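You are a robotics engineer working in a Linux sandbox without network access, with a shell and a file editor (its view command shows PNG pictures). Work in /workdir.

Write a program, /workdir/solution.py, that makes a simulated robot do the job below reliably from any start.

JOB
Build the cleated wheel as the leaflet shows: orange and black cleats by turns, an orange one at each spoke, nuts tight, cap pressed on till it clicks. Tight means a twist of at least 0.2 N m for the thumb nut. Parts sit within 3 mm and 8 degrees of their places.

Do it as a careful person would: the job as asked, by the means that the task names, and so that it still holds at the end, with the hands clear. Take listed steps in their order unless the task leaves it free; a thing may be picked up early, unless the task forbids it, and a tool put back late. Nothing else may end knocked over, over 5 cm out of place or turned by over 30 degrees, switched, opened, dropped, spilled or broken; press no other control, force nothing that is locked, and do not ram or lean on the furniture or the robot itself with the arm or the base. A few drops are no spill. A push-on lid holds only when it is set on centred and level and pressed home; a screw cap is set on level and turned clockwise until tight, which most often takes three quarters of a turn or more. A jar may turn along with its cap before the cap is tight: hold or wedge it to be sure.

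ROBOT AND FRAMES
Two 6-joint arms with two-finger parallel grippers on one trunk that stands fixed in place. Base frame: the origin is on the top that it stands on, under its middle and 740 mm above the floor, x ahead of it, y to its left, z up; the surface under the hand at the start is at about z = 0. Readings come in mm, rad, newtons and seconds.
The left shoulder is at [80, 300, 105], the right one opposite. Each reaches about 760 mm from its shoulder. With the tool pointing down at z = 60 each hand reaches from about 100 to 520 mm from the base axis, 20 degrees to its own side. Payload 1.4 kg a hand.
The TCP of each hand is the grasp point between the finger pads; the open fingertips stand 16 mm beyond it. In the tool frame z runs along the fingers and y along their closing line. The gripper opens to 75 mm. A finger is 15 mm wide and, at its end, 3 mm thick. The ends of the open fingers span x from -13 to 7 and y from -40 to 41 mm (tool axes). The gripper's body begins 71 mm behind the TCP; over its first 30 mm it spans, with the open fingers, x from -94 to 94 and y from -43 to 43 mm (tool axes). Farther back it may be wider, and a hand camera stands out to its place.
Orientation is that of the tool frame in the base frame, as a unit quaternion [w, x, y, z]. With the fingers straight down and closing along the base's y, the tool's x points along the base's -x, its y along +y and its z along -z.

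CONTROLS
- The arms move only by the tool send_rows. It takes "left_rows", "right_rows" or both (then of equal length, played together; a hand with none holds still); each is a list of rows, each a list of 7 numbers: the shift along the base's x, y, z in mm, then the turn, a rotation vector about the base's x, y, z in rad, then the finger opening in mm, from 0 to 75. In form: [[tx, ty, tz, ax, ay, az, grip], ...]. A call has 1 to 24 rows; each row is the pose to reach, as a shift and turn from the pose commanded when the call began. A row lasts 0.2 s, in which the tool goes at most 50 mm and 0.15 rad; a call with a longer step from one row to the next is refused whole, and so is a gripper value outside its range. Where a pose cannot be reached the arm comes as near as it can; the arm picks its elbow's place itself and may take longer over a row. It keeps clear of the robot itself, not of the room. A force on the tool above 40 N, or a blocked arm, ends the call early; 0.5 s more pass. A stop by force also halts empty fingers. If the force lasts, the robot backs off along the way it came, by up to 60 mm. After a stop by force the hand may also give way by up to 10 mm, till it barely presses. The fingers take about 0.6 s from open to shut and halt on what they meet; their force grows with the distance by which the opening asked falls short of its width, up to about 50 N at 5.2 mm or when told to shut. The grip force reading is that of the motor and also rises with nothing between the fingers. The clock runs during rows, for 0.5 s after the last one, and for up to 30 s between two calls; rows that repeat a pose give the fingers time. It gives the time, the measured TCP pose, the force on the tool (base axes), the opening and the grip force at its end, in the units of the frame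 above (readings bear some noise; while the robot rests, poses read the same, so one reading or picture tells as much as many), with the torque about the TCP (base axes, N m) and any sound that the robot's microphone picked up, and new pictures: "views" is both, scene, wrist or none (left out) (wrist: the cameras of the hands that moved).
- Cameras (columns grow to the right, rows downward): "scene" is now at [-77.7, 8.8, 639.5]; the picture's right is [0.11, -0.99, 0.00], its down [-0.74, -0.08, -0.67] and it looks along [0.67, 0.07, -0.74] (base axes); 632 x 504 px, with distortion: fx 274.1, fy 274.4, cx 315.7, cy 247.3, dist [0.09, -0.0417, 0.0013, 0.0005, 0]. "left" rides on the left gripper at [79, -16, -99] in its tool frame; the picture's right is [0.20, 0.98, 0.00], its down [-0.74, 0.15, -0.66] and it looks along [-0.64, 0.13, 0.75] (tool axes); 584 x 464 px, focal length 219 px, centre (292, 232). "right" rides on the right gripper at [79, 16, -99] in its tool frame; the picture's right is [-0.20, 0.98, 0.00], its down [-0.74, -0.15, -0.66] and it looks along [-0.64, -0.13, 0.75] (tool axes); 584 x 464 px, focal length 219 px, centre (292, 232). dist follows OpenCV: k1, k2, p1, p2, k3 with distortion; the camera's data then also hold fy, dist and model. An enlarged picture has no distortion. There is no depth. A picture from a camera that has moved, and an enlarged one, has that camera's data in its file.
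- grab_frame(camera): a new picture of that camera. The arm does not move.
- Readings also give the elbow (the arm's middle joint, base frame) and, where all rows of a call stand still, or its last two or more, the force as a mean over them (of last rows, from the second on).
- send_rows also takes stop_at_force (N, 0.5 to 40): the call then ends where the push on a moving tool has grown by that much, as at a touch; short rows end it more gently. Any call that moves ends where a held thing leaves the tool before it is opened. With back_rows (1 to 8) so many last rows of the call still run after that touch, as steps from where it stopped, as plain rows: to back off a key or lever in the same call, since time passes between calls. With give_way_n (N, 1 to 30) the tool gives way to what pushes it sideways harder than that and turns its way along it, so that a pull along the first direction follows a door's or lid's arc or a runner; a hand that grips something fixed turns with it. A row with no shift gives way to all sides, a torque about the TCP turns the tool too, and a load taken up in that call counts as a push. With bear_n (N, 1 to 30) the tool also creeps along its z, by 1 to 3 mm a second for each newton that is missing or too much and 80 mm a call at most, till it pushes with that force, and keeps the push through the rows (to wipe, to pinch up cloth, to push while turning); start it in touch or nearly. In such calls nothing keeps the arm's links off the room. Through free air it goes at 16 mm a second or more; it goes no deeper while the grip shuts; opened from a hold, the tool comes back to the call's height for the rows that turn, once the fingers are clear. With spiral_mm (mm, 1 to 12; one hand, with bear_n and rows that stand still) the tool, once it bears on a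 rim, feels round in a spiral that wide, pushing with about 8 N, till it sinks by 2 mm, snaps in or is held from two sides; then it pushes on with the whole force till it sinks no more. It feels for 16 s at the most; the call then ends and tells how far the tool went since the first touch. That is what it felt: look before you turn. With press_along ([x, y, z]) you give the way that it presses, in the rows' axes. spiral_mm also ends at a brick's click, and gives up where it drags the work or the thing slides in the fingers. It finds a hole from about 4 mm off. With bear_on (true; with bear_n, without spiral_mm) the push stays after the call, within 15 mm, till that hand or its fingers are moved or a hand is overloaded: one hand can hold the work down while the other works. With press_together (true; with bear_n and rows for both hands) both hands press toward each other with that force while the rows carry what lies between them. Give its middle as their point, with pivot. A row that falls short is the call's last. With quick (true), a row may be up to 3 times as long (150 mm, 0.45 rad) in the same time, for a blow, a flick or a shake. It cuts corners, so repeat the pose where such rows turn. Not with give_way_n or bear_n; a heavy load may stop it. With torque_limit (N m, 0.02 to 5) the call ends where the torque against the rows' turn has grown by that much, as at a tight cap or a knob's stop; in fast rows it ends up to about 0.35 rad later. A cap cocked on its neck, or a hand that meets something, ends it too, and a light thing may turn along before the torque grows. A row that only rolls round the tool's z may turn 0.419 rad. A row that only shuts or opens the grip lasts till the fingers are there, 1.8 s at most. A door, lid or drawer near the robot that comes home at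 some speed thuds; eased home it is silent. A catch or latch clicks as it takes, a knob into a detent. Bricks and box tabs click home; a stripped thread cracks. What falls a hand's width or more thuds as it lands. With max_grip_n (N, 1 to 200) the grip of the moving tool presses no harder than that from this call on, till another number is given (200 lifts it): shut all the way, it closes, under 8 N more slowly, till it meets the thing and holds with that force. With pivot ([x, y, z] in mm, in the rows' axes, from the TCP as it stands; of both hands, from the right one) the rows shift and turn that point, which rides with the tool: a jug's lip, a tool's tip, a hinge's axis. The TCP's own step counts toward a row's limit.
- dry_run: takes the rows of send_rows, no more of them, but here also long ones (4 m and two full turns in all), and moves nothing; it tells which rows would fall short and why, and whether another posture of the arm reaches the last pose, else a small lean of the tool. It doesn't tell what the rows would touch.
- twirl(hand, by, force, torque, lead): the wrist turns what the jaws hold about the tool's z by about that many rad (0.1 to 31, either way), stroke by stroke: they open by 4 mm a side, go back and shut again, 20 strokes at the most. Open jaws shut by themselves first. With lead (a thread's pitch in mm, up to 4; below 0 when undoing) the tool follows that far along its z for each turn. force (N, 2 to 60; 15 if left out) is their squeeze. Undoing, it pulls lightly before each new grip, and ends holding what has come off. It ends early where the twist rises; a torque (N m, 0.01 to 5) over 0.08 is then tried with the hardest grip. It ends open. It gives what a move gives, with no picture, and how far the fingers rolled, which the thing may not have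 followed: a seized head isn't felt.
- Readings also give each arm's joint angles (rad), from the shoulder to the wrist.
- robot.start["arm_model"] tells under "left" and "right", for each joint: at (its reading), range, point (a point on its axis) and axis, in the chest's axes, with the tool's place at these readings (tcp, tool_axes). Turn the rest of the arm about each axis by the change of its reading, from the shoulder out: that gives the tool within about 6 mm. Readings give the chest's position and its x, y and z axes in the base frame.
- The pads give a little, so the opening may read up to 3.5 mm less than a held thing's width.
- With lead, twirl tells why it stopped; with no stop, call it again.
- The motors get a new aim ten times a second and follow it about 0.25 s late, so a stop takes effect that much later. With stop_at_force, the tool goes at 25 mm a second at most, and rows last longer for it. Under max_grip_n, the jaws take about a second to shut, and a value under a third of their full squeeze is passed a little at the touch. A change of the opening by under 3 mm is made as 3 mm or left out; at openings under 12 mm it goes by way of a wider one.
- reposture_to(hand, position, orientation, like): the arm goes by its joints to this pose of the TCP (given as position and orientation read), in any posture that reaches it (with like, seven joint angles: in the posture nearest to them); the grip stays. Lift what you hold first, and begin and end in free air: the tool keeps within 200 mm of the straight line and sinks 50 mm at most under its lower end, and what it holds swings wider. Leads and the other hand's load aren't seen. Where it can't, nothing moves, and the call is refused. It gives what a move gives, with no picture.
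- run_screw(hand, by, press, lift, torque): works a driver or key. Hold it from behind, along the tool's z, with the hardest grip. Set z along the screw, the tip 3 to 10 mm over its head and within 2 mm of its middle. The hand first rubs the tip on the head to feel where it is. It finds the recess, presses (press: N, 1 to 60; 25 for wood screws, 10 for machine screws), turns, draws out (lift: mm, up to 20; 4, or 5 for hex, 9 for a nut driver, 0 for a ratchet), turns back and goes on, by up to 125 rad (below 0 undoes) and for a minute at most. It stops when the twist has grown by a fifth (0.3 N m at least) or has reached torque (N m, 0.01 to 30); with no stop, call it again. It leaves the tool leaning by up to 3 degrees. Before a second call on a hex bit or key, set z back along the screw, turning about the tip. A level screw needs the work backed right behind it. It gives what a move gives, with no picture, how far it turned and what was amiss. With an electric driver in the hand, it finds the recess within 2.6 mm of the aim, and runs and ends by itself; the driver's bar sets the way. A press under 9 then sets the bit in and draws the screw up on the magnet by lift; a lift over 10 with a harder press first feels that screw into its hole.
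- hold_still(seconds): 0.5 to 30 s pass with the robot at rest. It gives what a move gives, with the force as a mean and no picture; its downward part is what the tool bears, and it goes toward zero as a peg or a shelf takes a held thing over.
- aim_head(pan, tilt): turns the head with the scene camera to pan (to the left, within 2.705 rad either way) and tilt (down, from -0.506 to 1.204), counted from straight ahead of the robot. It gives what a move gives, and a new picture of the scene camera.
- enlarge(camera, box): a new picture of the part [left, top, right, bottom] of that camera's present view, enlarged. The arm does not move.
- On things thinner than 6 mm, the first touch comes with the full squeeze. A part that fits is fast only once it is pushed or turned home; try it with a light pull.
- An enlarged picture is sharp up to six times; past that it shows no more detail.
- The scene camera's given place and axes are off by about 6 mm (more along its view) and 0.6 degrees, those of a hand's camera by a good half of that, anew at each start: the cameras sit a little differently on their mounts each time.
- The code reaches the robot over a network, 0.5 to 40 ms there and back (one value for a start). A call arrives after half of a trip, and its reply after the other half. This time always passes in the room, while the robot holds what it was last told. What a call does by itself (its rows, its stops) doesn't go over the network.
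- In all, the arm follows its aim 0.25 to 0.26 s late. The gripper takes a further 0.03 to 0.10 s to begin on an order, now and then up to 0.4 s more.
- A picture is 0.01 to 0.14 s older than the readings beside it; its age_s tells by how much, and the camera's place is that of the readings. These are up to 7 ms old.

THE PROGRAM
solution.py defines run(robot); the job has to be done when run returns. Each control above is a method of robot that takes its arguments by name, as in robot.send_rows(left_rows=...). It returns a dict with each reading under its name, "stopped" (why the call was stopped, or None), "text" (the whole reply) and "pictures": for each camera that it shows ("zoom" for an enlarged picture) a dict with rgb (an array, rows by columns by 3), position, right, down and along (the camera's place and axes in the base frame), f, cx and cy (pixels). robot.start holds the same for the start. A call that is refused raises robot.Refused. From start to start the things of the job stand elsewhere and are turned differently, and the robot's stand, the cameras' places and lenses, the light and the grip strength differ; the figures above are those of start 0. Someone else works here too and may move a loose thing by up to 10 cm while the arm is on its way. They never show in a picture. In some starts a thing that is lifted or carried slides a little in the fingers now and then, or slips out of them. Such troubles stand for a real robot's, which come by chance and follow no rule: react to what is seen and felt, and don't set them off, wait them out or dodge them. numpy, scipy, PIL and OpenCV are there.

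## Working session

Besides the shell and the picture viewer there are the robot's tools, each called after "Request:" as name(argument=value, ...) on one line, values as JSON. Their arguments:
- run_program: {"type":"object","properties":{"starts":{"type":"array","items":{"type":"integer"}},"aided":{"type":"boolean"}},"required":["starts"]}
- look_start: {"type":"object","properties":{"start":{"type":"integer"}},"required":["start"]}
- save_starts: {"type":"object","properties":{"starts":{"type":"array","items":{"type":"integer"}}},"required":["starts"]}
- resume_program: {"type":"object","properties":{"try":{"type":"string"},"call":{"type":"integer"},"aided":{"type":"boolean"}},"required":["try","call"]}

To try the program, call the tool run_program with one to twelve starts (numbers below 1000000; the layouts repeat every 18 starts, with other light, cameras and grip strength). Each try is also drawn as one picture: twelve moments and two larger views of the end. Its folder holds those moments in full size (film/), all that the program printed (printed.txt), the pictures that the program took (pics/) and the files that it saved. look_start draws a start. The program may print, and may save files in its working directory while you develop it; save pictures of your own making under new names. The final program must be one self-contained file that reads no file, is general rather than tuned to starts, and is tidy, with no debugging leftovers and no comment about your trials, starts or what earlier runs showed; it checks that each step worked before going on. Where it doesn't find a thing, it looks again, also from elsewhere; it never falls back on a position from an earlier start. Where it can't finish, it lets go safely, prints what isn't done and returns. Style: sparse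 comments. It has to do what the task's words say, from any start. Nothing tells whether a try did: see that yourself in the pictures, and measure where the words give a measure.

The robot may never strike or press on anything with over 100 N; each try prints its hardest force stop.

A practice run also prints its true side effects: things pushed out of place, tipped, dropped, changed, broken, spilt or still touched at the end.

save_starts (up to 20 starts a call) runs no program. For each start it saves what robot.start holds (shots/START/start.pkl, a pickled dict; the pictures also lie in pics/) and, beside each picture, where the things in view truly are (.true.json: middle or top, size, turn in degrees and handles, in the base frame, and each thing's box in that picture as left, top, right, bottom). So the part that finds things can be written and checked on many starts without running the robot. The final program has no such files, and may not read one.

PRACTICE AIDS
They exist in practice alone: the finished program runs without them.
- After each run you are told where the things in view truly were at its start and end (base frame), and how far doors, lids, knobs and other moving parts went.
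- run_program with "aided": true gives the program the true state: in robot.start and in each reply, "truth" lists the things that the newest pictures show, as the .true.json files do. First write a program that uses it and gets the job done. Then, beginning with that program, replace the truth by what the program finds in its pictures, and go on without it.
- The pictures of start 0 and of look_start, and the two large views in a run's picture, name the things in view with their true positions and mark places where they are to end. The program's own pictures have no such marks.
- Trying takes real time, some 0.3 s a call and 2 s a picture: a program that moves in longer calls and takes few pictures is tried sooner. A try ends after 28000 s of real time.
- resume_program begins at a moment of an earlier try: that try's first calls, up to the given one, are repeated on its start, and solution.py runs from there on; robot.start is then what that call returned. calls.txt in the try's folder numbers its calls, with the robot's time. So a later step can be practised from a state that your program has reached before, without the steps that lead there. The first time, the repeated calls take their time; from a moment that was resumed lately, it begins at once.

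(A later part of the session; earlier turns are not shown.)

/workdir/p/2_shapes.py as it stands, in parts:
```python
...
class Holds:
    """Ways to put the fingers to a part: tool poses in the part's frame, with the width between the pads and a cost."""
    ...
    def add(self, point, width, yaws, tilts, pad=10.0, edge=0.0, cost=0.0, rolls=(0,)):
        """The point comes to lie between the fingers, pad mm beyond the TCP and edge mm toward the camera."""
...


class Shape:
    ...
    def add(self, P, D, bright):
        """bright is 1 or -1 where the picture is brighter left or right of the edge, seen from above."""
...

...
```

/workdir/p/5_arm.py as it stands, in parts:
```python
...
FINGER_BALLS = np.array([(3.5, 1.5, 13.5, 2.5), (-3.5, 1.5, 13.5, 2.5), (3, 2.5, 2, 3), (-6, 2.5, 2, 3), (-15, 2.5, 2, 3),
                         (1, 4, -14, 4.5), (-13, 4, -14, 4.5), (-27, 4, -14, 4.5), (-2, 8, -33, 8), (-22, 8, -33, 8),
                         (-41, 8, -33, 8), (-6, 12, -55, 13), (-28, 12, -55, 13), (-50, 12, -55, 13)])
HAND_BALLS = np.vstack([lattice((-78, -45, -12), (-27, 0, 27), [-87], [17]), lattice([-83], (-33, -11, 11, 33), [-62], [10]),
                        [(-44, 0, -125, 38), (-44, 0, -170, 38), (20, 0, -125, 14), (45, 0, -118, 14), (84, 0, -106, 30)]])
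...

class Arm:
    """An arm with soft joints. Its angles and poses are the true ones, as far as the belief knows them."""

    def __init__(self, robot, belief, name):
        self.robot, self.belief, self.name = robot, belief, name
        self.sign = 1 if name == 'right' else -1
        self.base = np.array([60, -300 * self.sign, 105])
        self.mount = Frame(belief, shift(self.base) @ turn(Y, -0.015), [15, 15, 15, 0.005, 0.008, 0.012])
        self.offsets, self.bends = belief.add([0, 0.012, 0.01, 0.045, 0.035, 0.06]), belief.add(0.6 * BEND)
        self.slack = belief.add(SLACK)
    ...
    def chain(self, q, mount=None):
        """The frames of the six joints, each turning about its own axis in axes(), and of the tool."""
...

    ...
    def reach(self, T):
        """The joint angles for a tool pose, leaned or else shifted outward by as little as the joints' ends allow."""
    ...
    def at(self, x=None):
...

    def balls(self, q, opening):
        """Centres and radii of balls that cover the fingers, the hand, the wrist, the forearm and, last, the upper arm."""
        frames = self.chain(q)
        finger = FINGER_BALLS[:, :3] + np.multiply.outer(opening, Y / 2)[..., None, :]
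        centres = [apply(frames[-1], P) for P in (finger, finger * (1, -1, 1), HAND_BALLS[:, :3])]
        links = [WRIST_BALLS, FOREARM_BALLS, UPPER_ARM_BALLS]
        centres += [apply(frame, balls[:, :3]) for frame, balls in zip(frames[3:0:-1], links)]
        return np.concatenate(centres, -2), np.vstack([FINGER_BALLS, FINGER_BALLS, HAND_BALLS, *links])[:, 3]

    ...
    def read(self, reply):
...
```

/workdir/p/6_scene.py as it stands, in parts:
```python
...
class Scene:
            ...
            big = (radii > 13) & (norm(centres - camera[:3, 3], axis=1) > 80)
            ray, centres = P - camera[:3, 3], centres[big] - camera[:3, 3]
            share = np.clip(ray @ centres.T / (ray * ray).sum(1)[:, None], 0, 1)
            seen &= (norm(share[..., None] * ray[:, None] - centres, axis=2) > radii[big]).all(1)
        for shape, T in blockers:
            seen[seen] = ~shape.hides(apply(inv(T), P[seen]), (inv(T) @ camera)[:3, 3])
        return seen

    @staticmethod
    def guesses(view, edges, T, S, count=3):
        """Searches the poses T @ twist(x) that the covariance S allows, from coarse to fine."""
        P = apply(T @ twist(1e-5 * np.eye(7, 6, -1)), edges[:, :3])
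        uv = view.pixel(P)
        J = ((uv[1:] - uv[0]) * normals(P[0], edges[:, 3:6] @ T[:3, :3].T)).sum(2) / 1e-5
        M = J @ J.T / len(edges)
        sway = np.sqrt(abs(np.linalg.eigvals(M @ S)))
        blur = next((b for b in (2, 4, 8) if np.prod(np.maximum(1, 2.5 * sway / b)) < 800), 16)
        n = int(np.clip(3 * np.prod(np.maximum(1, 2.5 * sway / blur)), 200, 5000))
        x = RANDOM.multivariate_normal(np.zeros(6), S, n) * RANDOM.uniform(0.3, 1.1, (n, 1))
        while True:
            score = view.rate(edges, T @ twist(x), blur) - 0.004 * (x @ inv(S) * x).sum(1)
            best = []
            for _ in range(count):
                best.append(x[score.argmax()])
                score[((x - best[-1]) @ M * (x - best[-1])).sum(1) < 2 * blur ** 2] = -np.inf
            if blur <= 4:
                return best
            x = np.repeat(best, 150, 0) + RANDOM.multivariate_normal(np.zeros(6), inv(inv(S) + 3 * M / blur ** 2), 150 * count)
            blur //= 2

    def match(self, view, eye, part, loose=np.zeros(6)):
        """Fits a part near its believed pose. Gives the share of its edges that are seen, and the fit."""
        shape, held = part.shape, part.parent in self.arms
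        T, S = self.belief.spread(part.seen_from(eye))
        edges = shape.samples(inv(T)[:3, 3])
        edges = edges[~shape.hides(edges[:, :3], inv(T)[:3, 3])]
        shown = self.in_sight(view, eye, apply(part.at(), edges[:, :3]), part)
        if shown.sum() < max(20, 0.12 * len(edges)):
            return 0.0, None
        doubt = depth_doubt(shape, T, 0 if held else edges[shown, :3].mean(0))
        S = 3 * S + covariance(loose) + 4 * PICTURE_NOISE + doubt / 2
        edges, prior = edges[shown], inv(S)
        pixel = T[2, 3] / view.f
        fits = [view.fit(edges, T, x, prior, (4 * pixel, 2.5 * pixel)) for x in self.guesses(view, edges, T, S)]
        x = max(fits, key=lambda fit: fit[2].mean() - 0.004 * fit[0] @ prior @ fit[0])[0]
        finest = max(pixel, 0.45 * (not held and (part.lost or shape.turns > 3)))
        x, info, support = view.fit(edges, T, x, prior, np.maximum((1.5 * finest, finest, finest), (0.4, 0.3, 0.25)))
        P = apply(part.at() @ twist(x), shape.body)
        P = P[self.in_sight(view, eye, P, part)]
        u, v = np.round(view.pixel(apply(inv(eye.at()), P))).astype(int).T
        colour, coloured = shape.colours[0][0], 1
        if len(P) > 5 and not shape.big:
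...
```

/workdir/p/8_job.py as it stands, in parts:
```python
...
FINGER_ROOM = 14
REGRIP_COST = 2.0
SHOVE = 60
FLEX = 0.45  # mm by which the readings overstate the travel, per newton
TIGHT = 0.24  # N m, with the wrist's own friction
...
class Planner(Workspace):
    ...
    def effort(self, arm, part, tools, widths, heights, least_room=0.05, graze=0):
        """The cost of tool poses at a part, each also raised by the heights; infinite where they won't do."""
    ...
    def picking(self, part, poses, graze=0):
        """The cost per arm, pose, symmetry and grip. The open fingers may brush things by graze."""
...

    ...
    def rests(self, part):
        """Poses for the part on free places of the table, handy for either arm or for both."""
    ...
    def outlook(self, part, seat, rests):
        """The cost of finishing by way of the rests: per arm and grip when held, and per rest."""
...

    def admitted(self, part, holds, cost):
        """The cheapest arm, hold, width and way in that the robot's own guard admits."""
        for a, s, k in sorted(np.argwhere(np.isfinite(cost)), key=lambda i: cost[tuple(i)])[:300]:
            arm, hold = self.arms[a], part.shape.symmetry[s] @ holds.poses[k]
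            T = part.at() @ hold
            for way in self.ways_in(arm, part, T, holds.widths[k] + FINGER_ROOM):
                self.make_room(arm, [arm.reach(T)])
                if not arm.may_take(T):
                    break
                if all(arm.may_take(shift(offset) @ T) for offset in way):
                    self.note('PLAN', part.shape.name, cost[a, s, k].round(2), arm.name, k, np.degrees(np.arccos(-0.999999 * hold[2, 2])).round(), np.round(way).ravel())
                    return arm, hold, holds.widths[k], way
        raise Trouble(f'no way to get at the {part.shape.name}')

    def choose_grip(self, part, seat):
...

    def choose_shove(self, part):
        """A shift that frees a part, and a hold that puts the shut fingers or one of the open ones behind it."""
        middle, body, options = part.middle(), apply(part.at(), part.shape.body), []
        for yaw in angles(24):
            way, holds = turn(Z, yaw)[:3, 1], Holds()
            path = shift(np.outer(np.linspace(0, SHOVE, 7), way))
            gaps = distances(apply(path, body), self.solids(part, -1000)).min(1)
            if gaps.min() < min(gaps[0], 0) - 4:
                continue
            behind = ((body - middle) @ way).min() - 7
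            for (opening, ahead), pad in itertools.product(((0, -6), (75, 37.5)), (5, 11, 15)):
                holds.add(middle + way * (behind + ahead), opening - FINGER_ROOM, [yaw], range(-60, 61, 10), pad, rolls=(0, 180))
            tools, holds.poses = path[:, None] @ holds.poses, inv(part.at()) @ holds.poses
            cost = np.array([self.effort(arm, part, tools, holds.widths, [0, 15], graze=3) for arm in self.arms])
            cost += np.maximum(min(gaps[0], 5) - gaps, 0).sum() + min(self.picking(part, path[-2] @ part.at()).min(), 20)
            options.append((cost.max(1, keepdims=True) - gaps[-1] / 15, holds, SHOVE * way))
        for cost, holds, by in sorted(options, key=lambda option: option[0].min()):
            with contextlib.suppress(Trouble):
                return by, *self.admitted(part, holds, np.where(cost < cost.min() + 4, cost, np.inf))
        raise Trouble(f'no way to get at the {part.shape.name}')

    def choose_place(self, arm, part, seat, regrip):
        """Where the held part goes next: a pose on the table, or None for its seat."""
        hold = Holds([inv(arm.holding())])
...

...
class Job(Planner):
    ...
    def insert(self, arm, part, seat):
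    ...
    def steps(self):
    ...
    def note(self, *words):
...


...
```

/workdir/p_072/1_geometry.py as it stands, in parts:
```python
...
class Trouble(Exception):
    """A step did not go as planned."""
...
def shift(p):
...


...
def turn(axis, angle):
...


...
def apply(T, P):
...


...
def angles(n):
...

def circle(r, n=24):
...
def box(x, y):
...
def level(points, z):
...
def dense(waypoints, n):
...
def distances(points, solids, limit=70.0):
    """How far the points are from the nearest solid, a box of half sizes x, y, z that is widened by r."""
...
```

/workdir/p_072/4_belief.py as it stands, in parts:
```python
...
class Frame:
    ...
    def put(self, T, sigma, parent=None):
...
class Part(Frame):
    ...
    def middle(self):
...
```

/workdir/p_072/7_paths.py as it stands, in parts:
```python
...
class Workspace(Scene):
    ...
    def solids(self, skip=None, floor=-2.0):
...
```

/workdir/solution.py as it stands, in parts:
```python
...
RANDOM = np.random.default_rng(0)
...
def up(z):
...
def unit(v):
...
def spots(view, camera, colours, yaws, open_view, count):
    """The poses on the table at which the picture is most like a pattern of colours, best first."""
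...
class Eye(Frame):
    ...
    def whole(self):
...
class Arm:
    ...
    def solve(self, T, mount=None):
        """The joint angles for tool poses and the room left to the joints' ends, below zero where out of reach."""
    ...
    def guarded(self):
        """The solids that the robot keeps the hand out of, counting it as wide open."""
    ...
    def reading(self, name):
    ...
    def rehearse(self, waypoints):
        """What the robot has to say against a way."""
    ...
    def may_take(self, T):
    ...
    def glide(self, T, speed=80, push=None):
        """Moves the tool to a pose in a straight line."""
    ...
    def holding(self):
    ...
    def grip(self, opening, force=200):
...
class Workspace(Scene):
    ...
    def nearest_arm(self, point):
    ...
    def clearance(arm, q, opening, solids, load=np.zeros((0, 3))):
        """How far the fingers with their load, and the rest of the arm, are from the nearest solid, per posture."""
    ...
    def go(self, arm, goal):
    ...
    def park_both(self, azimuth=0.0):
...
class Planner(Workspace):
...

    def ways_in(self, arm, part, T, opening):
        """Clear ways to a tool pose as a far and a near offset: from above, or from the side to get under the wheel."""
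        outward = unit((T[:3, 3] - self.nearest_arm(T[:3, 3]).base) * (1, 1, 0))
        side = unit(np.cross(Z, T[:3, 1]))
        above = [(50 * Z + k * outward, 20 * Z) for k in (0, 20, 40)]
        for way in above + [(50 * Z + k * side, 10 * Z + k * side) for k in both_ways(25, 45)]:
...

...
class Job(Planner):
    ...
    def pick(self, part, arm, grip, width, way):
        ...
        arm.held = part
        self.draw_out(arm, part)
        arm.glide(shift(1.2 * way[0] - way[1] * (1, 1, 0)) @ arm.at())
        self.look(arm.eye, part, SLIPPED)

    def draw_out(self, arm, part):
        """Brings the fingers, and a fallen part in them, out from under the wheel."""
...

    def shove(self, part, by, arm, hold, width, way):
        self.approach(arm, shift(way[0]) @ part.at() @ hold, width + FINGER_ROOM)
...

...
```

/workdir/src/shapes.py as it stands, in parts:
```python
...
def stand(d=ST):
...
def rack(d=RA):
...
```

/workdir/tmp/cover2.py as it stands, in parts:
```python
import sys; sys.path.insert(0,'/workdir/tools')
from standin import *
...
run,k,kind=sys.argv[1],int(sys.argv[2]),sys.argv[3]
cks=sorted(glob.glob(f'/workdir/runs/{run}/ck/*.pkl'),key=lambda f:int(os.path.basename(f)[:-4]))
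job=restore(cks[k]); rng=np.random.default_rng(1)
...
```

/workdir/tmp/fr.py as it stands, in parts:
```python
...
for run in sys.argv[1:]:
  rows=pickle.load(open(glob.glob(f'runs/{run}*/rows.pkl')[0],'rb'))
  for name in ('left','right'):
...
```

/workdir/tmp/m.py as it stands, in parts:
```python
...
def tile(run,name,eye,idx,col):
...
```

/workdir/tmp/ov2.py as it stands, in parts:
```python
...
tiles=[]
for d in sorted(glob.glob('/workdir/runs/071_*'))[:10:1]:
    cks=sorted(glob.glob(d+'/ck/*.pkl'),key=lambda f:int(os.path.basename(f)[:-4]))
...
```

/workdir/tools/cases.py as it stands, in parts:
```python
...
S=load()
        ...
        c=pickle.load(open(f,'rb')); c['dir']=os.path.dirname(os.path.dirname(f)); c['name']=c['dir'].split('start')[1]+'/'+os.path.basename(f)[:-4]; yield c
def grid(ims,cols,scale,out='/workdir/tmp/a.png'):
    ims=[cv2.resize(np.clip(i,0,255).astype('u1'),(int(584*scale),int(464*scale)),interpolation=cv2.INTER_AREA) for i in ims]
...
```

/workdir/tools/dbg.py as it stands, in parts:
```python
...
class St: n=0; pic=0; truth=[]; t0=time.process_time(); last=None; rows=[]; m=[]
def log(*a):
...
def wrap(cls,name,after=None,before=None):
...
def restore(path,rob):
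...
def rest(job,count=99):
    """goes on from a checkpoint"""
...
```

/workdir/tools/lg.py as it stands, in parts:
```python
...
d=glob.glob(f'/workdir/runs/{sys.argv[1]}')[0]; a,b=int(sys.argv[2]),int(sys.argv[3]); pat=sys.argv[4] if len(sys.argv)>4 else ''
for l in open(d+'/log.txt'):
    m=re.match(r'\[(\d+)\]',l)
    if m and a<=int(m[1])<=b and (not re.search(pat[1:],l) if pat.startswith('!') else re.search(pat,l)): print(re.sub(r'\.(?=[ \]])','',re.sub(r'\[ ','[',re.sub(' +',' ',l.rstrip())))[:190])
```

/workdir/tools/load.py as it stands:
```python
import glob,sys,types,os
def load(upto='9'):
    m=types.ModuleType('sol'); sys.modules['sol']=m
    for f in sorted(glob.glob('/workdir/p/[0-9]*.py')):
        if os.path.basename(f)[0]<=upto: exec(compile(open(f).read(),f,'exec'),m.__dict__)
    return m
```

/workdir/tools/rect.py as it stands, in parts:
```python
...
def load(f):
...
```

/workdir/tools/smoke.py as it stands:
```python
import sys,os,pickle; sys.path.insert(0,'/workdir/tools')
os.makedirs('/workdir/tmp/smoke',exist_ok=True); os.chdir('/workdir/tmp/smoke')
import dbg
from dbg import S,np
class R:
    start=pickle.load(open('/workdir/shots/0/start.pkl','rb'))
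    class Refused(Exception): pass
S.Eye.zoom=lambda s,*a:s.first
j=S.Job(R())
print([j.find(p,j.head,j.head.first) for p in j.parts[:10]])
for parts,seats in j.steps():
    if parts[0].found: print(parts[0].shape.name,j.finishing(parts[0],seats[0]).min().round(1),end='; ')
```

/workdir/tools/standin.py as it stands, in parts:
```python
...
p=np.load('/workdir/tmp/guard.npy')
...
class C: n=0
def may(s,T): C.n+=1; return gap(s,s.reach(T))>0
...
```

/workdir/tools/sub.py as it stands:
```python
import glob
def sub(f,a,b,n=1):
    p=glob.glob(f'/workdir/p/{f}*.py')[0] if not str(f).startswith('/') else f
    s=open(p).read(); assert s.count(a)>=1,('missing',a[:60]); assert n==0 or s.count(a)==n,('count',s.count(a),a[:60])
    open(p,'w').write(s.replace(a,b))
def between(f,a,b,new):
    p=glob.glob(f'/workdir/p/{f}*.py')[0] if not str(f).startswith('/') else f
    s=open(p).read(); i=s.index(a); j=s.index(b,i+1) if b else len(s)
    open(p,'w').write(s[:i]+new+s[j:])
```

```bash
cd /workdir && python3 - <<'E'
import sys; sys.path.insert(0,'tools')
from sub import *
between(8,"    def choose_shove(self, part):","    def choose_place(",'''    @staticmethod
    def behind(part, yaw):
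        """Holds that put the shut fingers, or one of the open ones, close behind a part. Their flat sides cost least."""
        holds, sides = Holds(), []
        for side, pad, askew in itertools.product((0, 1, -1), (5, 11, 15), angles(12)):
            holds.add(part.middle(), 75 * abs(side), [yaw + askew], range(-60, 61, 12), pad, cost=3 * abs(np.sin(askew)))
            sides += [side] * (len(holds.poses) - len(sides))
        back = shift(np.outer(np.arange(12, part.shape.reach + 25, 3), -turn(Z, yaw)[:3, 1]))
        poses = inv(part.at()) @ back[:, None] @ holds.poses @ shift(np.outer(sides, 39 * Y))
        gaps = distances(apply(poses, finger_balls(holds.widths)), part.shape.solids) - np.tile(FINGER_BALLS[:, 3], 2)
        clear = gaps.min(2) > 4
        holds.poses = poses[clear.argmax(0), range(len(sides))]
        holds.widths -= FINGER_ROOM
        holds.costs[~clear.any(0)] = np.inf
        return holds

    def choose_shove(self, part):
        """A shift that frees a part, and a hold to push it with."""
        body, options = apply(part.at(), part.shape.body), []
        for yaw in angles(24):
            way = turn(Z, yaw)[:3, 1]
            path = shift(np.outer(np.linspace(0, SHOVE, 7), way))
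            gaps = distances(apply(path, body), self.solids(part, -1000)).min(1)
            if gaps.min() < min(gaps[0], 0) - 4:
                continue
            holds = self.behind(part, yaw)
            tools = path[::2, None] @ part.at() @ holds.poses
            cost = np.array([self.effort(arm, part, tools, holds.widths, [0, 15], graze=3) + holds.costs for arm in self.arms])
            cost += np.maximum(min(gaps[0], 5) - gaps, 0).sum() + min(self.picking(part, path[-2] @ part.at()).min(), 20)
            options.append((cost.max(1, keepdims=True) - gaps[-1] / 15, holds, SHOVE * way))
        for cost, holds, by in sorted(options, key=lambda option: option[0].min()):
            with contextlib.suppress(Trouble):
                return by, *self.admitted(part, holds, np.where(cost < cost.min() + 4, cost, np.inf))
        raise Trouble(f'no way to get at the {part.shape.name}')

''')
sub(5,'''class Arm:
''','''def finger_balls(opening):
    finger = FINGER_BALLS[:, :3] + np.multiply.outer(opening, Y / 2)[..., None, :]
    return np.concatenate([finger, finger * (1, -1, 1)], -2)


class Arm:
''')
sub(5,'''        finger = FINGER_BALLS[:, :3] + np.multiply.outer(opening, Y / 2)[..., None, :]
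        centres = [apply(frames[-1], P) for P in (finger, finger * (1, -1, 1), HAND_BALLS[:, :3])]
''','''        centres = [apply(frames[-1], P) for P in (finger_balls(opening), HAND_BALLS[:, :3])]
''')
E
grep -n "def apply" -A4 p/1_geometry.py
cat > tmp/cover3.py <<'E'
import sys; sys.path.insert(0,'/workdir/tools')
from standin import *
import time,itertools
run,k,kind=sys.argv[1],int(sys.argv[2]),sys.argv[3]
cks=sorted(glob.glob(f'/workdir/runs/{run}/ck/*.pkl'),key=lambda f:int(os.path.basename(f)[:-4]))
job=restore(cks[k]); rng=np.random.default_rng(1)
step={'black':2,'nut':4,'bearing':5,'cap':6}[kind]
parts,seats=job.steps()[step]; part=[p for p in parts if not p.seat][0]; seat=seats[0]
for a in job.arms: a.mishaps=[]
out=job.outlook(part,seat,job.rests(part)); job.outlook=lambda *a:out; job.rests=lambda p:None
def seq(T,verbose=False):
    part.put(T,np.zeros(6))
    for n in range(4):
        try: job.choose_grip(part,seat); return str(n)
        except S.Trouble: pass
        try: by,arm,hold,w,way=job.choose_shove(part)
        except S.Trouble: return '.' if n==0 else 'x'
        T=part.at()@hold
        ok=[may(arm,S.shift(by*k)@T) for k in np.linspace(0,1,7)]+[False]; k=(np.argmin(ok)-1)/6
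        if verbose: print('  ',by.round(),arm.name,w,T[:3,2].round(2),T[:3,1].round(2),T[:3,3].round(),round(k,2),C.n)
        if k<.9: arm.mishaps.append(arm.reach(S.shift(by*k)@T))
        part.put(S.shift(by*max(k-.12,0))@part.at(),np.zeros(6))
    return '?'
t=time.time()
if len(sys.argv)>4:
  for yaw in np.radians([15,25,35,195,205,215]):
    for a in job.arms: a.mishaps=[]
    print(seq(S.shift((124,-247,0))@S.turn(S.Z,yaw)@part.shape.rests[1],True),time.time()-t)
else:
 for x in range(150,95,-10):
    row=[]
    for y in range(-210,-411,-20):
        for a in job.arms: a.mishaps=[]
        part.put(S.shift((x,y,0))@S.turn(S.Z,rng.uniform(0,6.28))@part.shape.rests[1],np.zeros(6))
        row+=['#' if S.distances(S.apply(part.at(),part.shape.body),job.solids(part,-1000)).min()<-1 else seq(part.at())]
    print(f'{x:4d}',' '.join(row),flush=True)
print(time.time()-t)
E
python3 tmp/cover3.py 073_start228 13 black v
```

```text
71:def apply(T, P):
72-    return np.asarray(P, float) @ T[..., :3, :3].swapaxes(-1, -2) + T[..., None, :3, 3]
73-
74-
75-def unit(v):
   [ 16. -58.   0.] right 61.0 [-0.2   0.05 -0.98] [ 0.26  0.97 -0.  ] [ 129. -178.   23.] 1.0 14
   [-16.  58.   0.] right 61.0 [-0.11  0.39 -0.91] [ 0.97  0.26 -0.  ] [ 185. -326.   22.] 0.33 30
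   [ 16. -58.   0.] left 61.0 [ 0.15 -0.57 -0.81] [ 0.97  0.26 -0.  ] [ 161. -235.   20.] 1.0 44
   [ 16. -58.   0.] right 61.0 [-0.15 -0.15 -0.98] [-0.71  0.71 -0.  ] [ 169. -330.   23.] 1.0 57
? 13.144306182861328
   [ 16. -58.   0.] right 61.0 [-0.2   0.05 -0.98] [0.26 0.97 0.  ] [ 129. -178.   23.] 1.0 71
   [-16.  58.   0.] right 61.0 [-0.11  0.39 -0.91] [0.97 0.26 0.  ] [ 185. -326.   22.] 0.33 86
   [ 16. -58.   0.] left 61.0 [ 0.15 -0.57 -0.81] [0.97 0.26 0.  ] [ 161. -235.   20.] 1.0 99
   [ 16. -58.   0.] right 61.0 [-0.15 -0.15 -0.98] [-0.71  0.71  0.  ] [ 169. -330.   23.] 1.0 111
? 26.737197875976562
   [ 16. -58.   0.] right 61.0 [-0.2   0.05 -0.98] [0.26 0.97 0.  ] [ 129. -178.   23.] 1.0 127
   [ -0. -60.   0.] right 61.0 [-0.1   0.18 -0.98] [0.87 0.5  0.  ] [ 173. -251.   23.] 0.0 146
   [ -0. -60.   0.] right 61.0 [-0.1   0.18 -0.98] [0.87 0.5  0.  ] [ 173. -251.   23.] 0.0 164
   [ -0. -60.   0.] right 61.0 [-0.1   0.18 -0.98] [0.87 0.5  0.  ] [ 173. -251.   23.] 0.0 182
? 39.739869594573975
   [ 16. -58.   0.] right 61.0 [ 0. -0. -1.] [ 0.26  0.97 -0.  ] [ 124. -172.   19.] 0.33 231
   [ 16. -58.   0.] right 61.0 [-0.15  0.15 -0.98] [0.71 0.71 0.  ] [ 145. -191.   23.] 0.33 281
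   [ 16. -58.   0.] right 61.0 [-0.15  0.15 -0.98] [0.71 0.71 0.  ] [ 149. -203.   23.] 0.17 325
   [ 16. -58.   0.] right 61.0 [-0.15  0.15 -0.98] [0.71 0.71 0.  ] [ 149. -206.   23.] 0.0 369
? 53.41820001602173
   [ 16. -58.   0.] right 61.0 [-0.2   0.05 -0.98] [0.26 0.97 0.  ] [ 128. -175.   23.] 1.0 438
1 57.166703939437866
   [ 16. -58.   0.] right 61.0 [-0.2   0.05 -0.98] [0.26 0.97 0.  ] [ 129. -178.   23.] 1.0 515
1 61.10641360282898
61.10643148422241
```

```bash
cd /workdir && cat > tmp/paths.py <<'E'
import sys; sys.path.insert(0,'/workdir/tools')
from cases import *
import re
tiles=[]
for d in sorted(glob.glob('/workdir/runs/071_*'))+sorted(glob.glob('/workdir/runs/073_*')):
    cks=sorted(glob.glob(d+'/ck/*.pkl'),key=lambda f:int(os.path.basename(f)[:-4]))
    job=restore(cks[-1]); A={a.name:a for a in job.arms}
    rows=pickle.load(open(d+'/rows.pkl','rb')); L=open(d+'/log.txt').read().split('\n')
    spans=[];on=None
    for l in L:
        m=re.match(r'\[(\d+)\]',l)
        if 'PICK' in l: on=int(m[1])
        elif on and ('  grip' in l or 'TROUBLE' in l): spans.append((on,int(m[1]))); on=None
    im=np.full((300,520,3),255,'u1'); px=lambda P:np.c_[260-P[:,1]/2,290-P[:,0]/2].round().astype(int)
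    for y in (-300,300): cv2.polylines(im,[px(S.box(38,102)+(60,y))],True,(0,0,0))
    cv2.polylines(im,[px(S.apply(job.rack.at(),S.level(S.box(100,75),0)))],True,(0,0,0)); cv2.polylines(im,[px(S.circle(80)+job.stand.at()[:2,3])],True,(0,0,0))
    for r in rows:
        if any(a<r[0]<=b for a,b in spans):
            P=A[r[1]].chain(S.dense([r[2],*r[3]],12))[-1][:,:3,3]; cv2.polylines(im,[px(P)],False,(0,0,255) if r[1]=='right' else (255,0,0))
    cv2.putText(im,d[-3:],(3,14),0,.5,(0,0,0)); tiles.append(im)
cv2.imwrite('/workdir/tmp/a.png',np.vstack([np.hstack(tiles[k:k+3]) for k in range(0,12,3)]))
E
python3 tmp/paths.py
```

```text
(no output)
```

View /workdir/tmp/a.png

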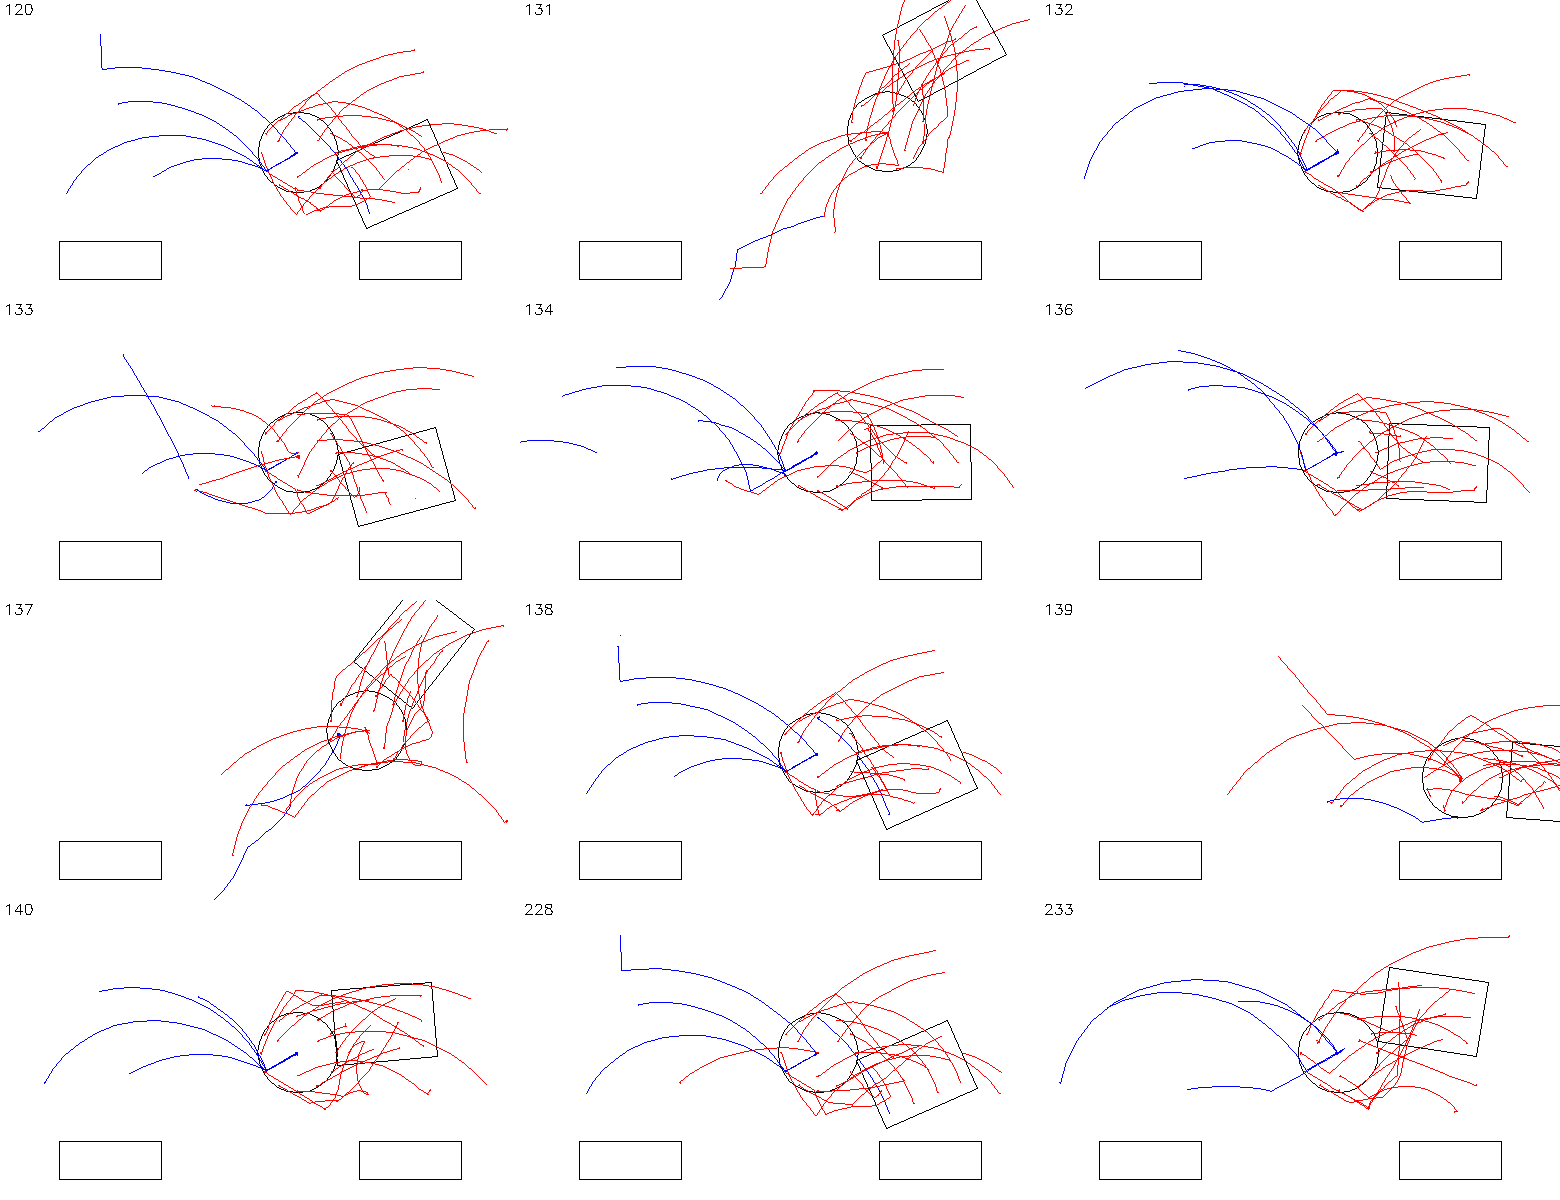

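```bash
cd /workdir && python3 - <<'E'
import sys; sys.path.insert(0,'tools')
from sub import *
between(8,"    def choose_shove(self, part):","    def choose_place(",'''    def choose_shove(self, part):
        """A shift that frees a part, and a hold to push it with."""
        body, options = apply(part.at(), part.shape.body), []
        for yaw in angles(24):
            path = np.outer(np.arange(0, 121, 10), turn(Z, yaw)[:3, 1])
            gaps = distances(body + path[:, None], self.solids(part, -1000)).min(1)
            ends = [n for n in (4, 6, 12) if gaps[:n + 1].min() > min(gaps[0], 0) - 4]
            if not ends:
                continue
            holds = self.behind(part, yaw)
            tools = shift(path[:ends[-1] + 1:2, None]) @ part.at() @ holds.poses
            efforts = np.array([self.effort(arm, part, tools, holds.widths, [0, 15], graze=3) for arm in self.arms])
            for n in ends:
                cost = efforts[:, :n // 2 + 1].max(1, keepdims=True) + holds.costs + abs(n - 6) - gaps[n] / 15
                cost += np.maximum(min(gaps[0], 5) - gaps[:n + 1], 0).sum()
                cost += min(self.picking(part, shift(path[n - 1]) @ part.at()).min(), 30)
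                options.append((cost, holds, path[2:n + 1:2]))
        for cost, holds, path in sorted(options, key=lambda option: option[0].min()):
            with contextlib.suppress(Trouble):
                return path[-1], *self.admitted(part, holds, np.where(cost < cost.min() + 4, cost, np.inf), path)
        raise Trouble(f'no way to get at the {part.shape.name}')

''')
sub(8,"def admitted(self, part, holds, cost):","def admitted(self, part, holds, cost, onward=()):")
sub(8,'''"""The cheapest arm, hold, width and way in that the robot's own guard admits."""''','''"""The cheapest arm, hold, width and way in that the robot's own guard admits, with the onward shifts."""''')
sub(8,"for offset in way):\n                    self.note('PLAN'","for offset in (*way, *onward)):\n                    self.note('PLAN'")
sub(8,"SHOVE = 60\n","")
E
python3 tmp/cover3.py 073_start228 13 black v
```

```text
   [-30.  52.   0.] right 61.0 [-0.18  0.1  -0.98] [0.5  0.87 0.  ] [ 163. -243.   23.] 0.33 19
   [-16.  58.   0.] right 61.0 [-0.2   0.05 -0.98] [ 0.26  0.97 -0.  ] [ 139. -231.   23.] 1.0 36
2 14.031042575836182
   [ 10. -39.   0.] right 61.0 [-0.39  0.11 -0.91] [ 0.26  0.97 -0.  ] [ 131. -176.   22.] 1.0 58
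   [ 16. -58.   0.] left 61.0 [ 0.15 -0.57 -0.81] [0.97 0.26 0.  ] [ 160. -231.   20.] 1.0 167
   [ 16. -58.   0.] right 61.0 [-0.15 -0.15 -0.98] [-0.71  0.71  0.  ] [ 168. -325.   23.] 1.0 181
3 32.9694561958313
   [ 10. -39.   0.] right 61.0 [-0.39  0.11 -0.91] [0.26 0.97 0.  ] [ 131. -179.   22.] 1.0 205
   [ 16. -58.   0.] left 61.0 [ 0.15 -0.57 -0.81] [ 0.97  0.26 -0.  ] [ 160. -231.   20.] 1.0 226
   [ 16. -58.   0.] right 61.0 [-0.15 -0.15 -0.98] [-0.71  0.71  0.  ] [ 168. -325.   23.] 1.0 240
3 51.188212633132935
   [-30.  52.   0.] right 61.0 [-0.18  0.1  -0.98] [ 0.5   0.87 -0.  ] [ 163. -243.   23.] 0.33 436
   [-16.  58.   0.] right 61.0 [-0.2   0.05 -0.98] [ 0.26  0.97 -0.  ] [ 139. -231.   23.] 1.0 487
2 66.2102427482605
   [ 16. -58.   0.] right 61.0 [-0.2   0.05 -0.98] [0.26 0.97 0.  ] [ 128. -175.   23.] 1.0 595
1 73.75586462020874
   [ -0. -40.   0.] right 61.0 [-0.35  0.2  -0.91] [ 0.5   0.87 -0.  ] [ 149. -186.   22.] 1.0 674
x 86.76157879829407
86.76159858703613
```

```bash
cd /workdir && python3 - <<'E'
import sys; sys.path.insert(0,'tools')
from sub import *
sub(8,'''        self.draw_out(arm, part)
        arm.glide(shift(1.2 * way[0] - way[1] * (1, 1, 0)) @ arm.at())
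''','''        self.draw_out(arm, part)
        self.lift(arm, 1.2 * way[0] - way[1] * (1, 1, 0))
''')
sub(8,'''                self.draw_out(arm, part)
                arm.glide(up(50) @ arm.at())
''','''                self.draw_out(arm, part)
                self.lift(arm, 50 * Z)
''')
sub(8,'''    def shove(self, part, by''','''    def lift(self, arm, by):
        """Raises the hand, veering off the arm's foot as far as the robot's own guard asks for."""
        outward = self.outward(arm.at())
        for veer in (0, 20 * outward, 45 * outward, 45 * X, 90 * outward):
            goal = shift(by + veer) @ arm.at()
            if "robot's body" not in arm.rehearse([arm.reach(goal)]):
                break
        arm.glide(goal)

    def shove(self, part, by''')
sub(8,'''    def ways_in(self, arm''','''    def outward(self, T):
        return unit((T[:3, 3] - self.nearest_arm(T[:3, 3]).base) * (1, 1, 0))

    def ways_in(self, arm''')
sub(8,'''        outward = unit((T[:3, 3] - self.nearest_arm(T[:3, 3]).base) * (1, 1, 0))
        side''','''        side''')
sub(8,"(50 * Z + k * outward, 20 * Z)","(50 * Z + k * self.outward(T), 20 * Z)")
E
cat > tools/footdrop.py <<'E'
import sys,os,re; sys.path.insert(0,'/workdir/tools')
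def run(robot):
    import dbg,time
    from dbg import S,log,np,St
    rng=np.random.default_rng(SEED)
    class G: seen=set(); spots=SPOTS
    def picked(s,r,part,arm,*a):
        if id(part) in G.seen or not G.spots: return
        G.seen.add(id(part)); x,y=G.spots.pop(0)
        best=[]
        for z in (30,45,60,75,90):
          for yaw in S.angles(24):
            for tilt in np.radians(range(-60,61,15)):
                R=S.turn(S.Z,yaw)@S.turn(S.Y,np.pi-tilt)
                T=S.shift(np.array((x,y,z))-S.apply(R@arm.holding(),part.shape.middle)[0])@R
                q,room=arm.solve(T[None])
                if room>.05 and min(s.clearance(arm,q,40,s.solids()))>6: best.append((z/4-min(s.clearance(arm,q,75,arm.guarded()))[0]+rng.random()*4,T))
        for c,T in sorted(best,key=lambda b:b[0])[:60]:
            far=S.shift((50,0,40))@T
            if arm.may_take(T) and arm.may_take(far): break
        else: log('no drop'); return
        s.go(arm,arm.reach(far))
        try: arm.glide(T)
        except S.Trouble: pass
        arm.grip(arm.reading('opening')+15); log('DROPPED',part.shape.name,part.middle().round())
        try: arm.glide(far)
        except S.Trouble: pass
        raise S.Trouble('dropped')
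    dbg.wrap(S.Job,'pick',picked)
    def truth(s,r,parts):
        if parts[0].lost:
            s.head.whole(); m=parts[0].middle()
            t=[np.array(x.get('centre',[9e3]*3)) for x in (St.truth['things'] if isinstance(St.truth,dict) else St.truth)]
            if t: log('FOUND',m.round(1),'err',(m-min(t,key=lambda p:np.linalg.norm(p-m))).round(1))
    dbg.wrap(S.Job,'search',truth)
    @dbg.guard
    def main(r):
        job=dbg.restore('/workdir/runs/RUN/ck/CALL.pkl',r); dbg.rest(job,len(G.spots))
        job.park_both(); log('DONE'); print('DONE')
    main(robot)
E
cat > tools/mkfoot.sh <<'E'
#!/bin/bash
sed "s/RUN/$1/; s/CALL/$2/; s/SPOTS/$3/; s/SEED/$RANDOM/" /workdir/tools/footdrop.py > /workdir/solution.py
E
chmod +x tools/mkfoot.sh; python3 tools/smoke.py | tail -3; grep CHECKPOINT runs/073_start228/log.txt | awk '{printf "%s ",$1}'; tools/mkfoot.sh 073_start228 513 "[(122,-250)]"; sed -n 511,515p runs/073_start228/calls.txt
```

```text
[True, True, True, False, False, True, True, True, True, False]
drum 0.8; thumb nut 0.6; bearing 0.7; cap 0.6; [55] [77] [130] [172] [216] [255] [302] [336] [372] [424] [478] [513] [549] [601] [636] [674] [769] [866] [966] [1075] [1116] 511 406.8 s enlarge
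512 406.9 s enlarge
513 407.1 s enlarge
514 407.3 s dry_run
515 407.3 s dry_run
```

Request:
resume_program(try="073_start228", call=513, aided=true)

```text
start 228: the program ran to its end; ended at 741 s after 228 calls; force stops 0; side effects: none; picture: runs/075_start228/film.png
truly, at the start (base frame, mm): wheel drum middle [229.0, 211.0, 23.0], turned -86.0 degrees; tall cleat middle [156.0, -224.0, 27.0], turned -66.0 degrees; low cleat middle [196.0, -316.0, 27.0], turned -66.0 degrees; tall cleat middle [176.0, -270.0, 27.0], turned -66.0 degrees; low cleat middle [216.0, -361.0, 27.0], turned -66.0 degrees; tall cleat middle [202.0, -204.0, 27.0], turned -66.0 degrees; low cleat middle [242.0, -295.0, 27.0], turned -66.0 degrees; tall cleat middle [222.0, -250.0, 27.0], turned -66.0 degrees; low cleat middle [262.0, -341.0, 27.0], turned -66.0 degrees; tall cleat middle [247.0, -184.0, 27.0], turned -66.0 degrees; low cleat middle [288.0, -275.0, 27.0], turned -66.0 degrees; tall cleat middle [267.0, -230.0, 27.0], turned -66.0 degrees; low cleat middle [308.0, -321.0, 27.0], turned -66.0 degrees; clamp plate middle [195.0, 391.0, 8.0], turned -89.0 degrees; flanged bearing middle [513.0, 319.0, 11.0], turned -73.0 degrees; thumb nut middle [436.0, -327.0, 13.0], turned -74.0 degrees
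truly, at the end (base frame, mm): wheel drum middle [275.0, -74.0, 58.0], turned -90.0 degrees; tall cleat middle [353.0, -74.0, 58.0], turned 0.0 degrees; tall cleat middle [313.0, -142.0, 58.0], turned -64.0 degrees; low cleat middle [340.0, -37.0, 58.0], turned 30.0 degrees; tall cleat middle [235.0, -142.0, 58.0], turned -121.0 degrees; low cleat middle [241.0, -296.0, 27.0], turned -66.0 degrees; tall cleat middle [196.0, -74.0, 58.0], turned 180.0 degrees; low cleat middle [275.0, 1.0, 58.0], turned 87.0 degrees; tall cleat middle [236.0, -6.0, 58.0], turned 120.0 degrees; low cleat middle [210.0, -112.0, 58.0], turned -150.0 degrees; tall cleat middle [314.0, -7.0, 58.0], turned 60.0 degrees; low cleat middle [119.0, -217.0, 7.0], turned -174.0 degrees; clamp plate middle [195.0, 391.0, 8.0], turned -89.0 degrees; flanged bearing middle [513.0, 319.0, 11.0], turned -73.0 degrees; thumb nut middle [193.0, -440.0, 13.0], turned -117.0 degrees; thumb nut middle [436.0, -327.0, 13.0], turned -74.0 degrees
DONE
```

```bash
cd /workdir && cp safe_072.py solution.py; grep "TROUBLE\|HULL\|LOCATE\|SHOVE\|DROP\|FOUND\|PLAN\|PICK\|SETD\|no drop\|KNOCK\|send_rows" runs/075_start228/log.txt | cut -c1-200; grep -c dry_run runs/075_start228/log.txt
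```

```text
[516] PLAN black cleat 0.94 right 2 0.0 [ 0.  0. 50.  0.  0. 20.]
[525] PICK 14.0 [22.41 22.18 22.05] 12.5
[539] DROPPED black cleat [ 126. -247.   75.]
[540] TROUBLE dropped
[563] HULL black cleat 5 [200. 396.  10.] 61 merit 0.04 sup 0.16 [205. 394.   5.]
[563] LOCATE black cleat [200. 396.  10.] False [ 172.1 -250.6  115.3] [0.02 0.02 1.  ]
[582] HULL black cleat 5 [ 564. -632.   10.] 61 merit 0.19 sup 0.28 [ 560. -641.    3.]
[598] HULL black cleat 10 [ 560. -641.    3.] 51 merit 0.22 sup 0.30 [ 545. -638.    7.]
[598] LOCATE black cleat [ 564. -632.   10.] False [ 172.1 -250.6  115.3] [0.02 0.02 1.  ]
[599] HULL black cleat 1 [ 172. -251.   20.] 115 merit 0.48 sup 0.45 [  94. -193.   76.]
[613] HULL black cleat 6 [  94. -193.   76.] 51 merit 0.19 sup 0.31 [ 119. -215.   27.]
[613] LOCATE black cleat [ 172. -251.   20.] False [ 172.1 -250.6  115.3] [0.02 0.02 1.  ]
[637] HULL black cleat 5 [ 484. -632.   10.] 61 merit 0.19 sup 0.26 [ 516. -639.    8.]
[653] HULL black cleat 10 [ 516. -639.    8.] 51 merit 0.22 sup 0.32 [ 534. -639.    4.]
[653] LOCATE black cleat [ 484. -632.   10.] False [ 172.1 -250.6  115.3] [0.02 0.02 1.  ]
[669] HULL black cleat 5 [ 548. -632.   10.] 61 merit 0.26 sup 0.31 [ 555. -637.   10.]
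[684] HULL black cleat 10 [ 555. -637.   10.] 51 merit 0.26 sup 0.32 [ 544. -637.   10.]
[684] LOCATE black cleat [ 548. -632.   10.] False [ 172.1 -250.6  115.3] [0.02 0.02 1.  ]
[698] HULL black cleat 5 [ 232. -273.   20.] 115 merit 0.38 sup 0.59 [ 120. -217.    7.]
[699] HULL black cleat 6 [ 120. -217.    7.] 51 merit 0.47 sup 0.62 [ 120. -217.    7.]
[699] LOCATE black cleat [ 232. -273.   20.] True [ 119.6 -217.1    6.7] [ 0.11 -0.99 -0.  ]
[700] FOUND [ 119.6 -217.1    6.7] err [ 0.6 -0.1 -0.3]
[703] PLAN black cleat 0.95 right 9 0.0 [ 0.  0. 50.  0.  0. 20.]
[712] PICK 14.0 [22.41 22.18 22.05] 12.3
4
```

```bash
cd /workdir && grep -n "def spots" -A32 p/3_vision.py | cut -d- -f2- ; sed -n 164,212p p/6_scene.py; python3 - <<'E'
import sys; sys.path.insert(0,'/workdir/tools')
from cases import *
import json
tiles=[]
for d in sorted(glob.glob('/workdir/runs/071_*'))+sorted(glob.glob('/workdir/runs/073_*')):
    cks=sorted(glob.glob(d+'/ck/*.pkl'),key=lambda f:int(os.path.basename(f)[:-4]))
    job=restore(cks[-1])
    f=sorted(glob.glob(d+'/pics/*scene.png'))[1]; j=json.load(open(f[:-3]+'json')); im=cv2.imread(f)
    K=np.array([[j.get('fx',j['f']),0,j['cx']],[0,j['fy'],j['cy']],[0,0,1]])
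    B=S.dense(list(S.level(S.box(*job.table_half),0)[[0,1,2,3,0]]),20)
    uv=cv2.projectPoints(S.apply(np.linalg.inv(job.head.at())@job.table,B),np.zeros(3),np.zeros(3),K,np.array(j['dist'],float))[0]
    cv2.polylines(im,[np.clip(uv,-2000,2000).astype(int)],True,(0,0,255)); tiles.append(im[...,::-1])
grid(tiles,4,.66)
E
```

```text
161:def spots(view, camera, colours, yaws, open_view, count):
    """The poses on the table at which the picture is most like a pattern of colours, best first."""
    masks = [np.where(open_view, view.mask(colour), 0.7 * colour.startswith(('not', 'table'))) for colour, _, _ in colours]
    layers = [overhead(view, camera, mask, z) for mask, (_, z, _) in zip(masks, colours)]
    best, best_yaw = np.zeros((2, *GRID.shape[:2]))
    for yaw in yaws:
        score = 1
        for layer, (_, _, points) in zip(layers, colours):
            cells = np.round(turned(points, yaw) / GRID_STEP).astype(int)
            half = abs(cells).max()
            kernel = np.zeros((2 * half + 1, 2 * half + 1), 'f4')
            np.add.at(kernel, tuple((cells + half).T), 1 / len(cells))
            score = score * cv2.filter2D(layer, -1, kernel, borderType=cv2.BORDER_CONSTANT)
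        best_yaw[score > best] = yaw
        best = np.maximum(best, score)
    found = []
    while len(found) < count and best.max() > 0.2:
        i = cheapest(-best)
        found.append(shift(GRID[i]) @ turn(Z, best_yaw[i]))
        best[norm(GRID - GRID[i], axis=2) < 20 + norm(colours[0][2], axis=1).max()] = 0
    return found
        for shape, T in [(part.shape, part.at()) for part in parts] + self.body():
            for rim in shape.rims:
                P = apply(to_camera @ T, rim)
                if P[:, 2].min() > 10 and shape in (*blank, POST, FOOT, PLATE):
                    hull, value = cv2.convexHull(np.round(view.pixel(P)).astype('i4')), int(shape not in (*blank, POST, FOOT))
                    cv2.polylines(cv2.fillConvexPoly(mask, hull, value), [hull], True, value, int(5 * view.f / P[0, 2]) + 1)
        vivid = (mask > 0) & np.any([view.mask(colour) for colour in ('brass', 'red', 'orange', 'blue')], 0)
        for arm in self.arms:
            centres, radii = arm.balls(arm.joints(), arm.reading('opening'))
            for P, r in zip(apply(to_camera, np.vstack([centres, arm.base])), [*radii, SHOULDER_RADIUS]):
                if P[2] > r + 20:
                    cv2.circle(mask, view.pixel(P).astype(int).tolist(), int(view.f * (r + 7) * norm(P) / P[2] ** 2), 0, -1)
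        return (mask > 0) | vivid

    def find(self, part, eye, view):
        """Looks for a part that stands on the table by its colours and confirms it by its edges."""
        shape, part.found = part.shape, False
        open_view = self.open_view(view, eye, SHAPES, shape is not LEAFLET)
        for T in spots(view, eye.at(), shape.colours, angles(72)[:72 // shape.turns], open_view, 2):
            sigma = np.multiply(SPOTTED, [2, 2, 1, 1, 1, shape.big])
            part.put(T, sigma)
            if shape is not LEAFLET:
                close = self.frame(eye, part, 15)
                poses = T @ turn(Z, {STAND: angles(4), DRUM: angles(24)[:8]}.get(shape, [0]))
                self.choose(part, poses, sigma, [(close, eye)])
                if not self.measure(close, eye, part, guessed=ANYWHERE) or self.taken(part):
                    continue
            for found in [part] + [cleat for cleat in self.cleats if cleat.parent is part]:
                found.found = True
            return True
        return False

    def choose(self, part, poses, sigma, views):
        """Puts the part at that one of the poses near which it fits the views best, and gives that support."""
        supports = []
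        for T in poses:
            part.lay(T, sigma)
            supports.append(sum(self.match(view, eye, part)[0] for view, eye in views))
        part.lay(poses[np.argmax(supports)], sigma)
        return max(supports)

    def taken(self, part):
        """Whether a part was mistaken for another one that is known to be there."""
        for other in self.parts:
            if other.found and not other.shape.big and norm(other.middle() - part.middle()) < 60:
                doubt = self.belief.spread(other.seen_from(part))[1].diagonal()[:3].sum() ** 0.5
                if norm(other.middle() - part.middle()) < 12 + 3 * doubt:
                    return True
        return False
```

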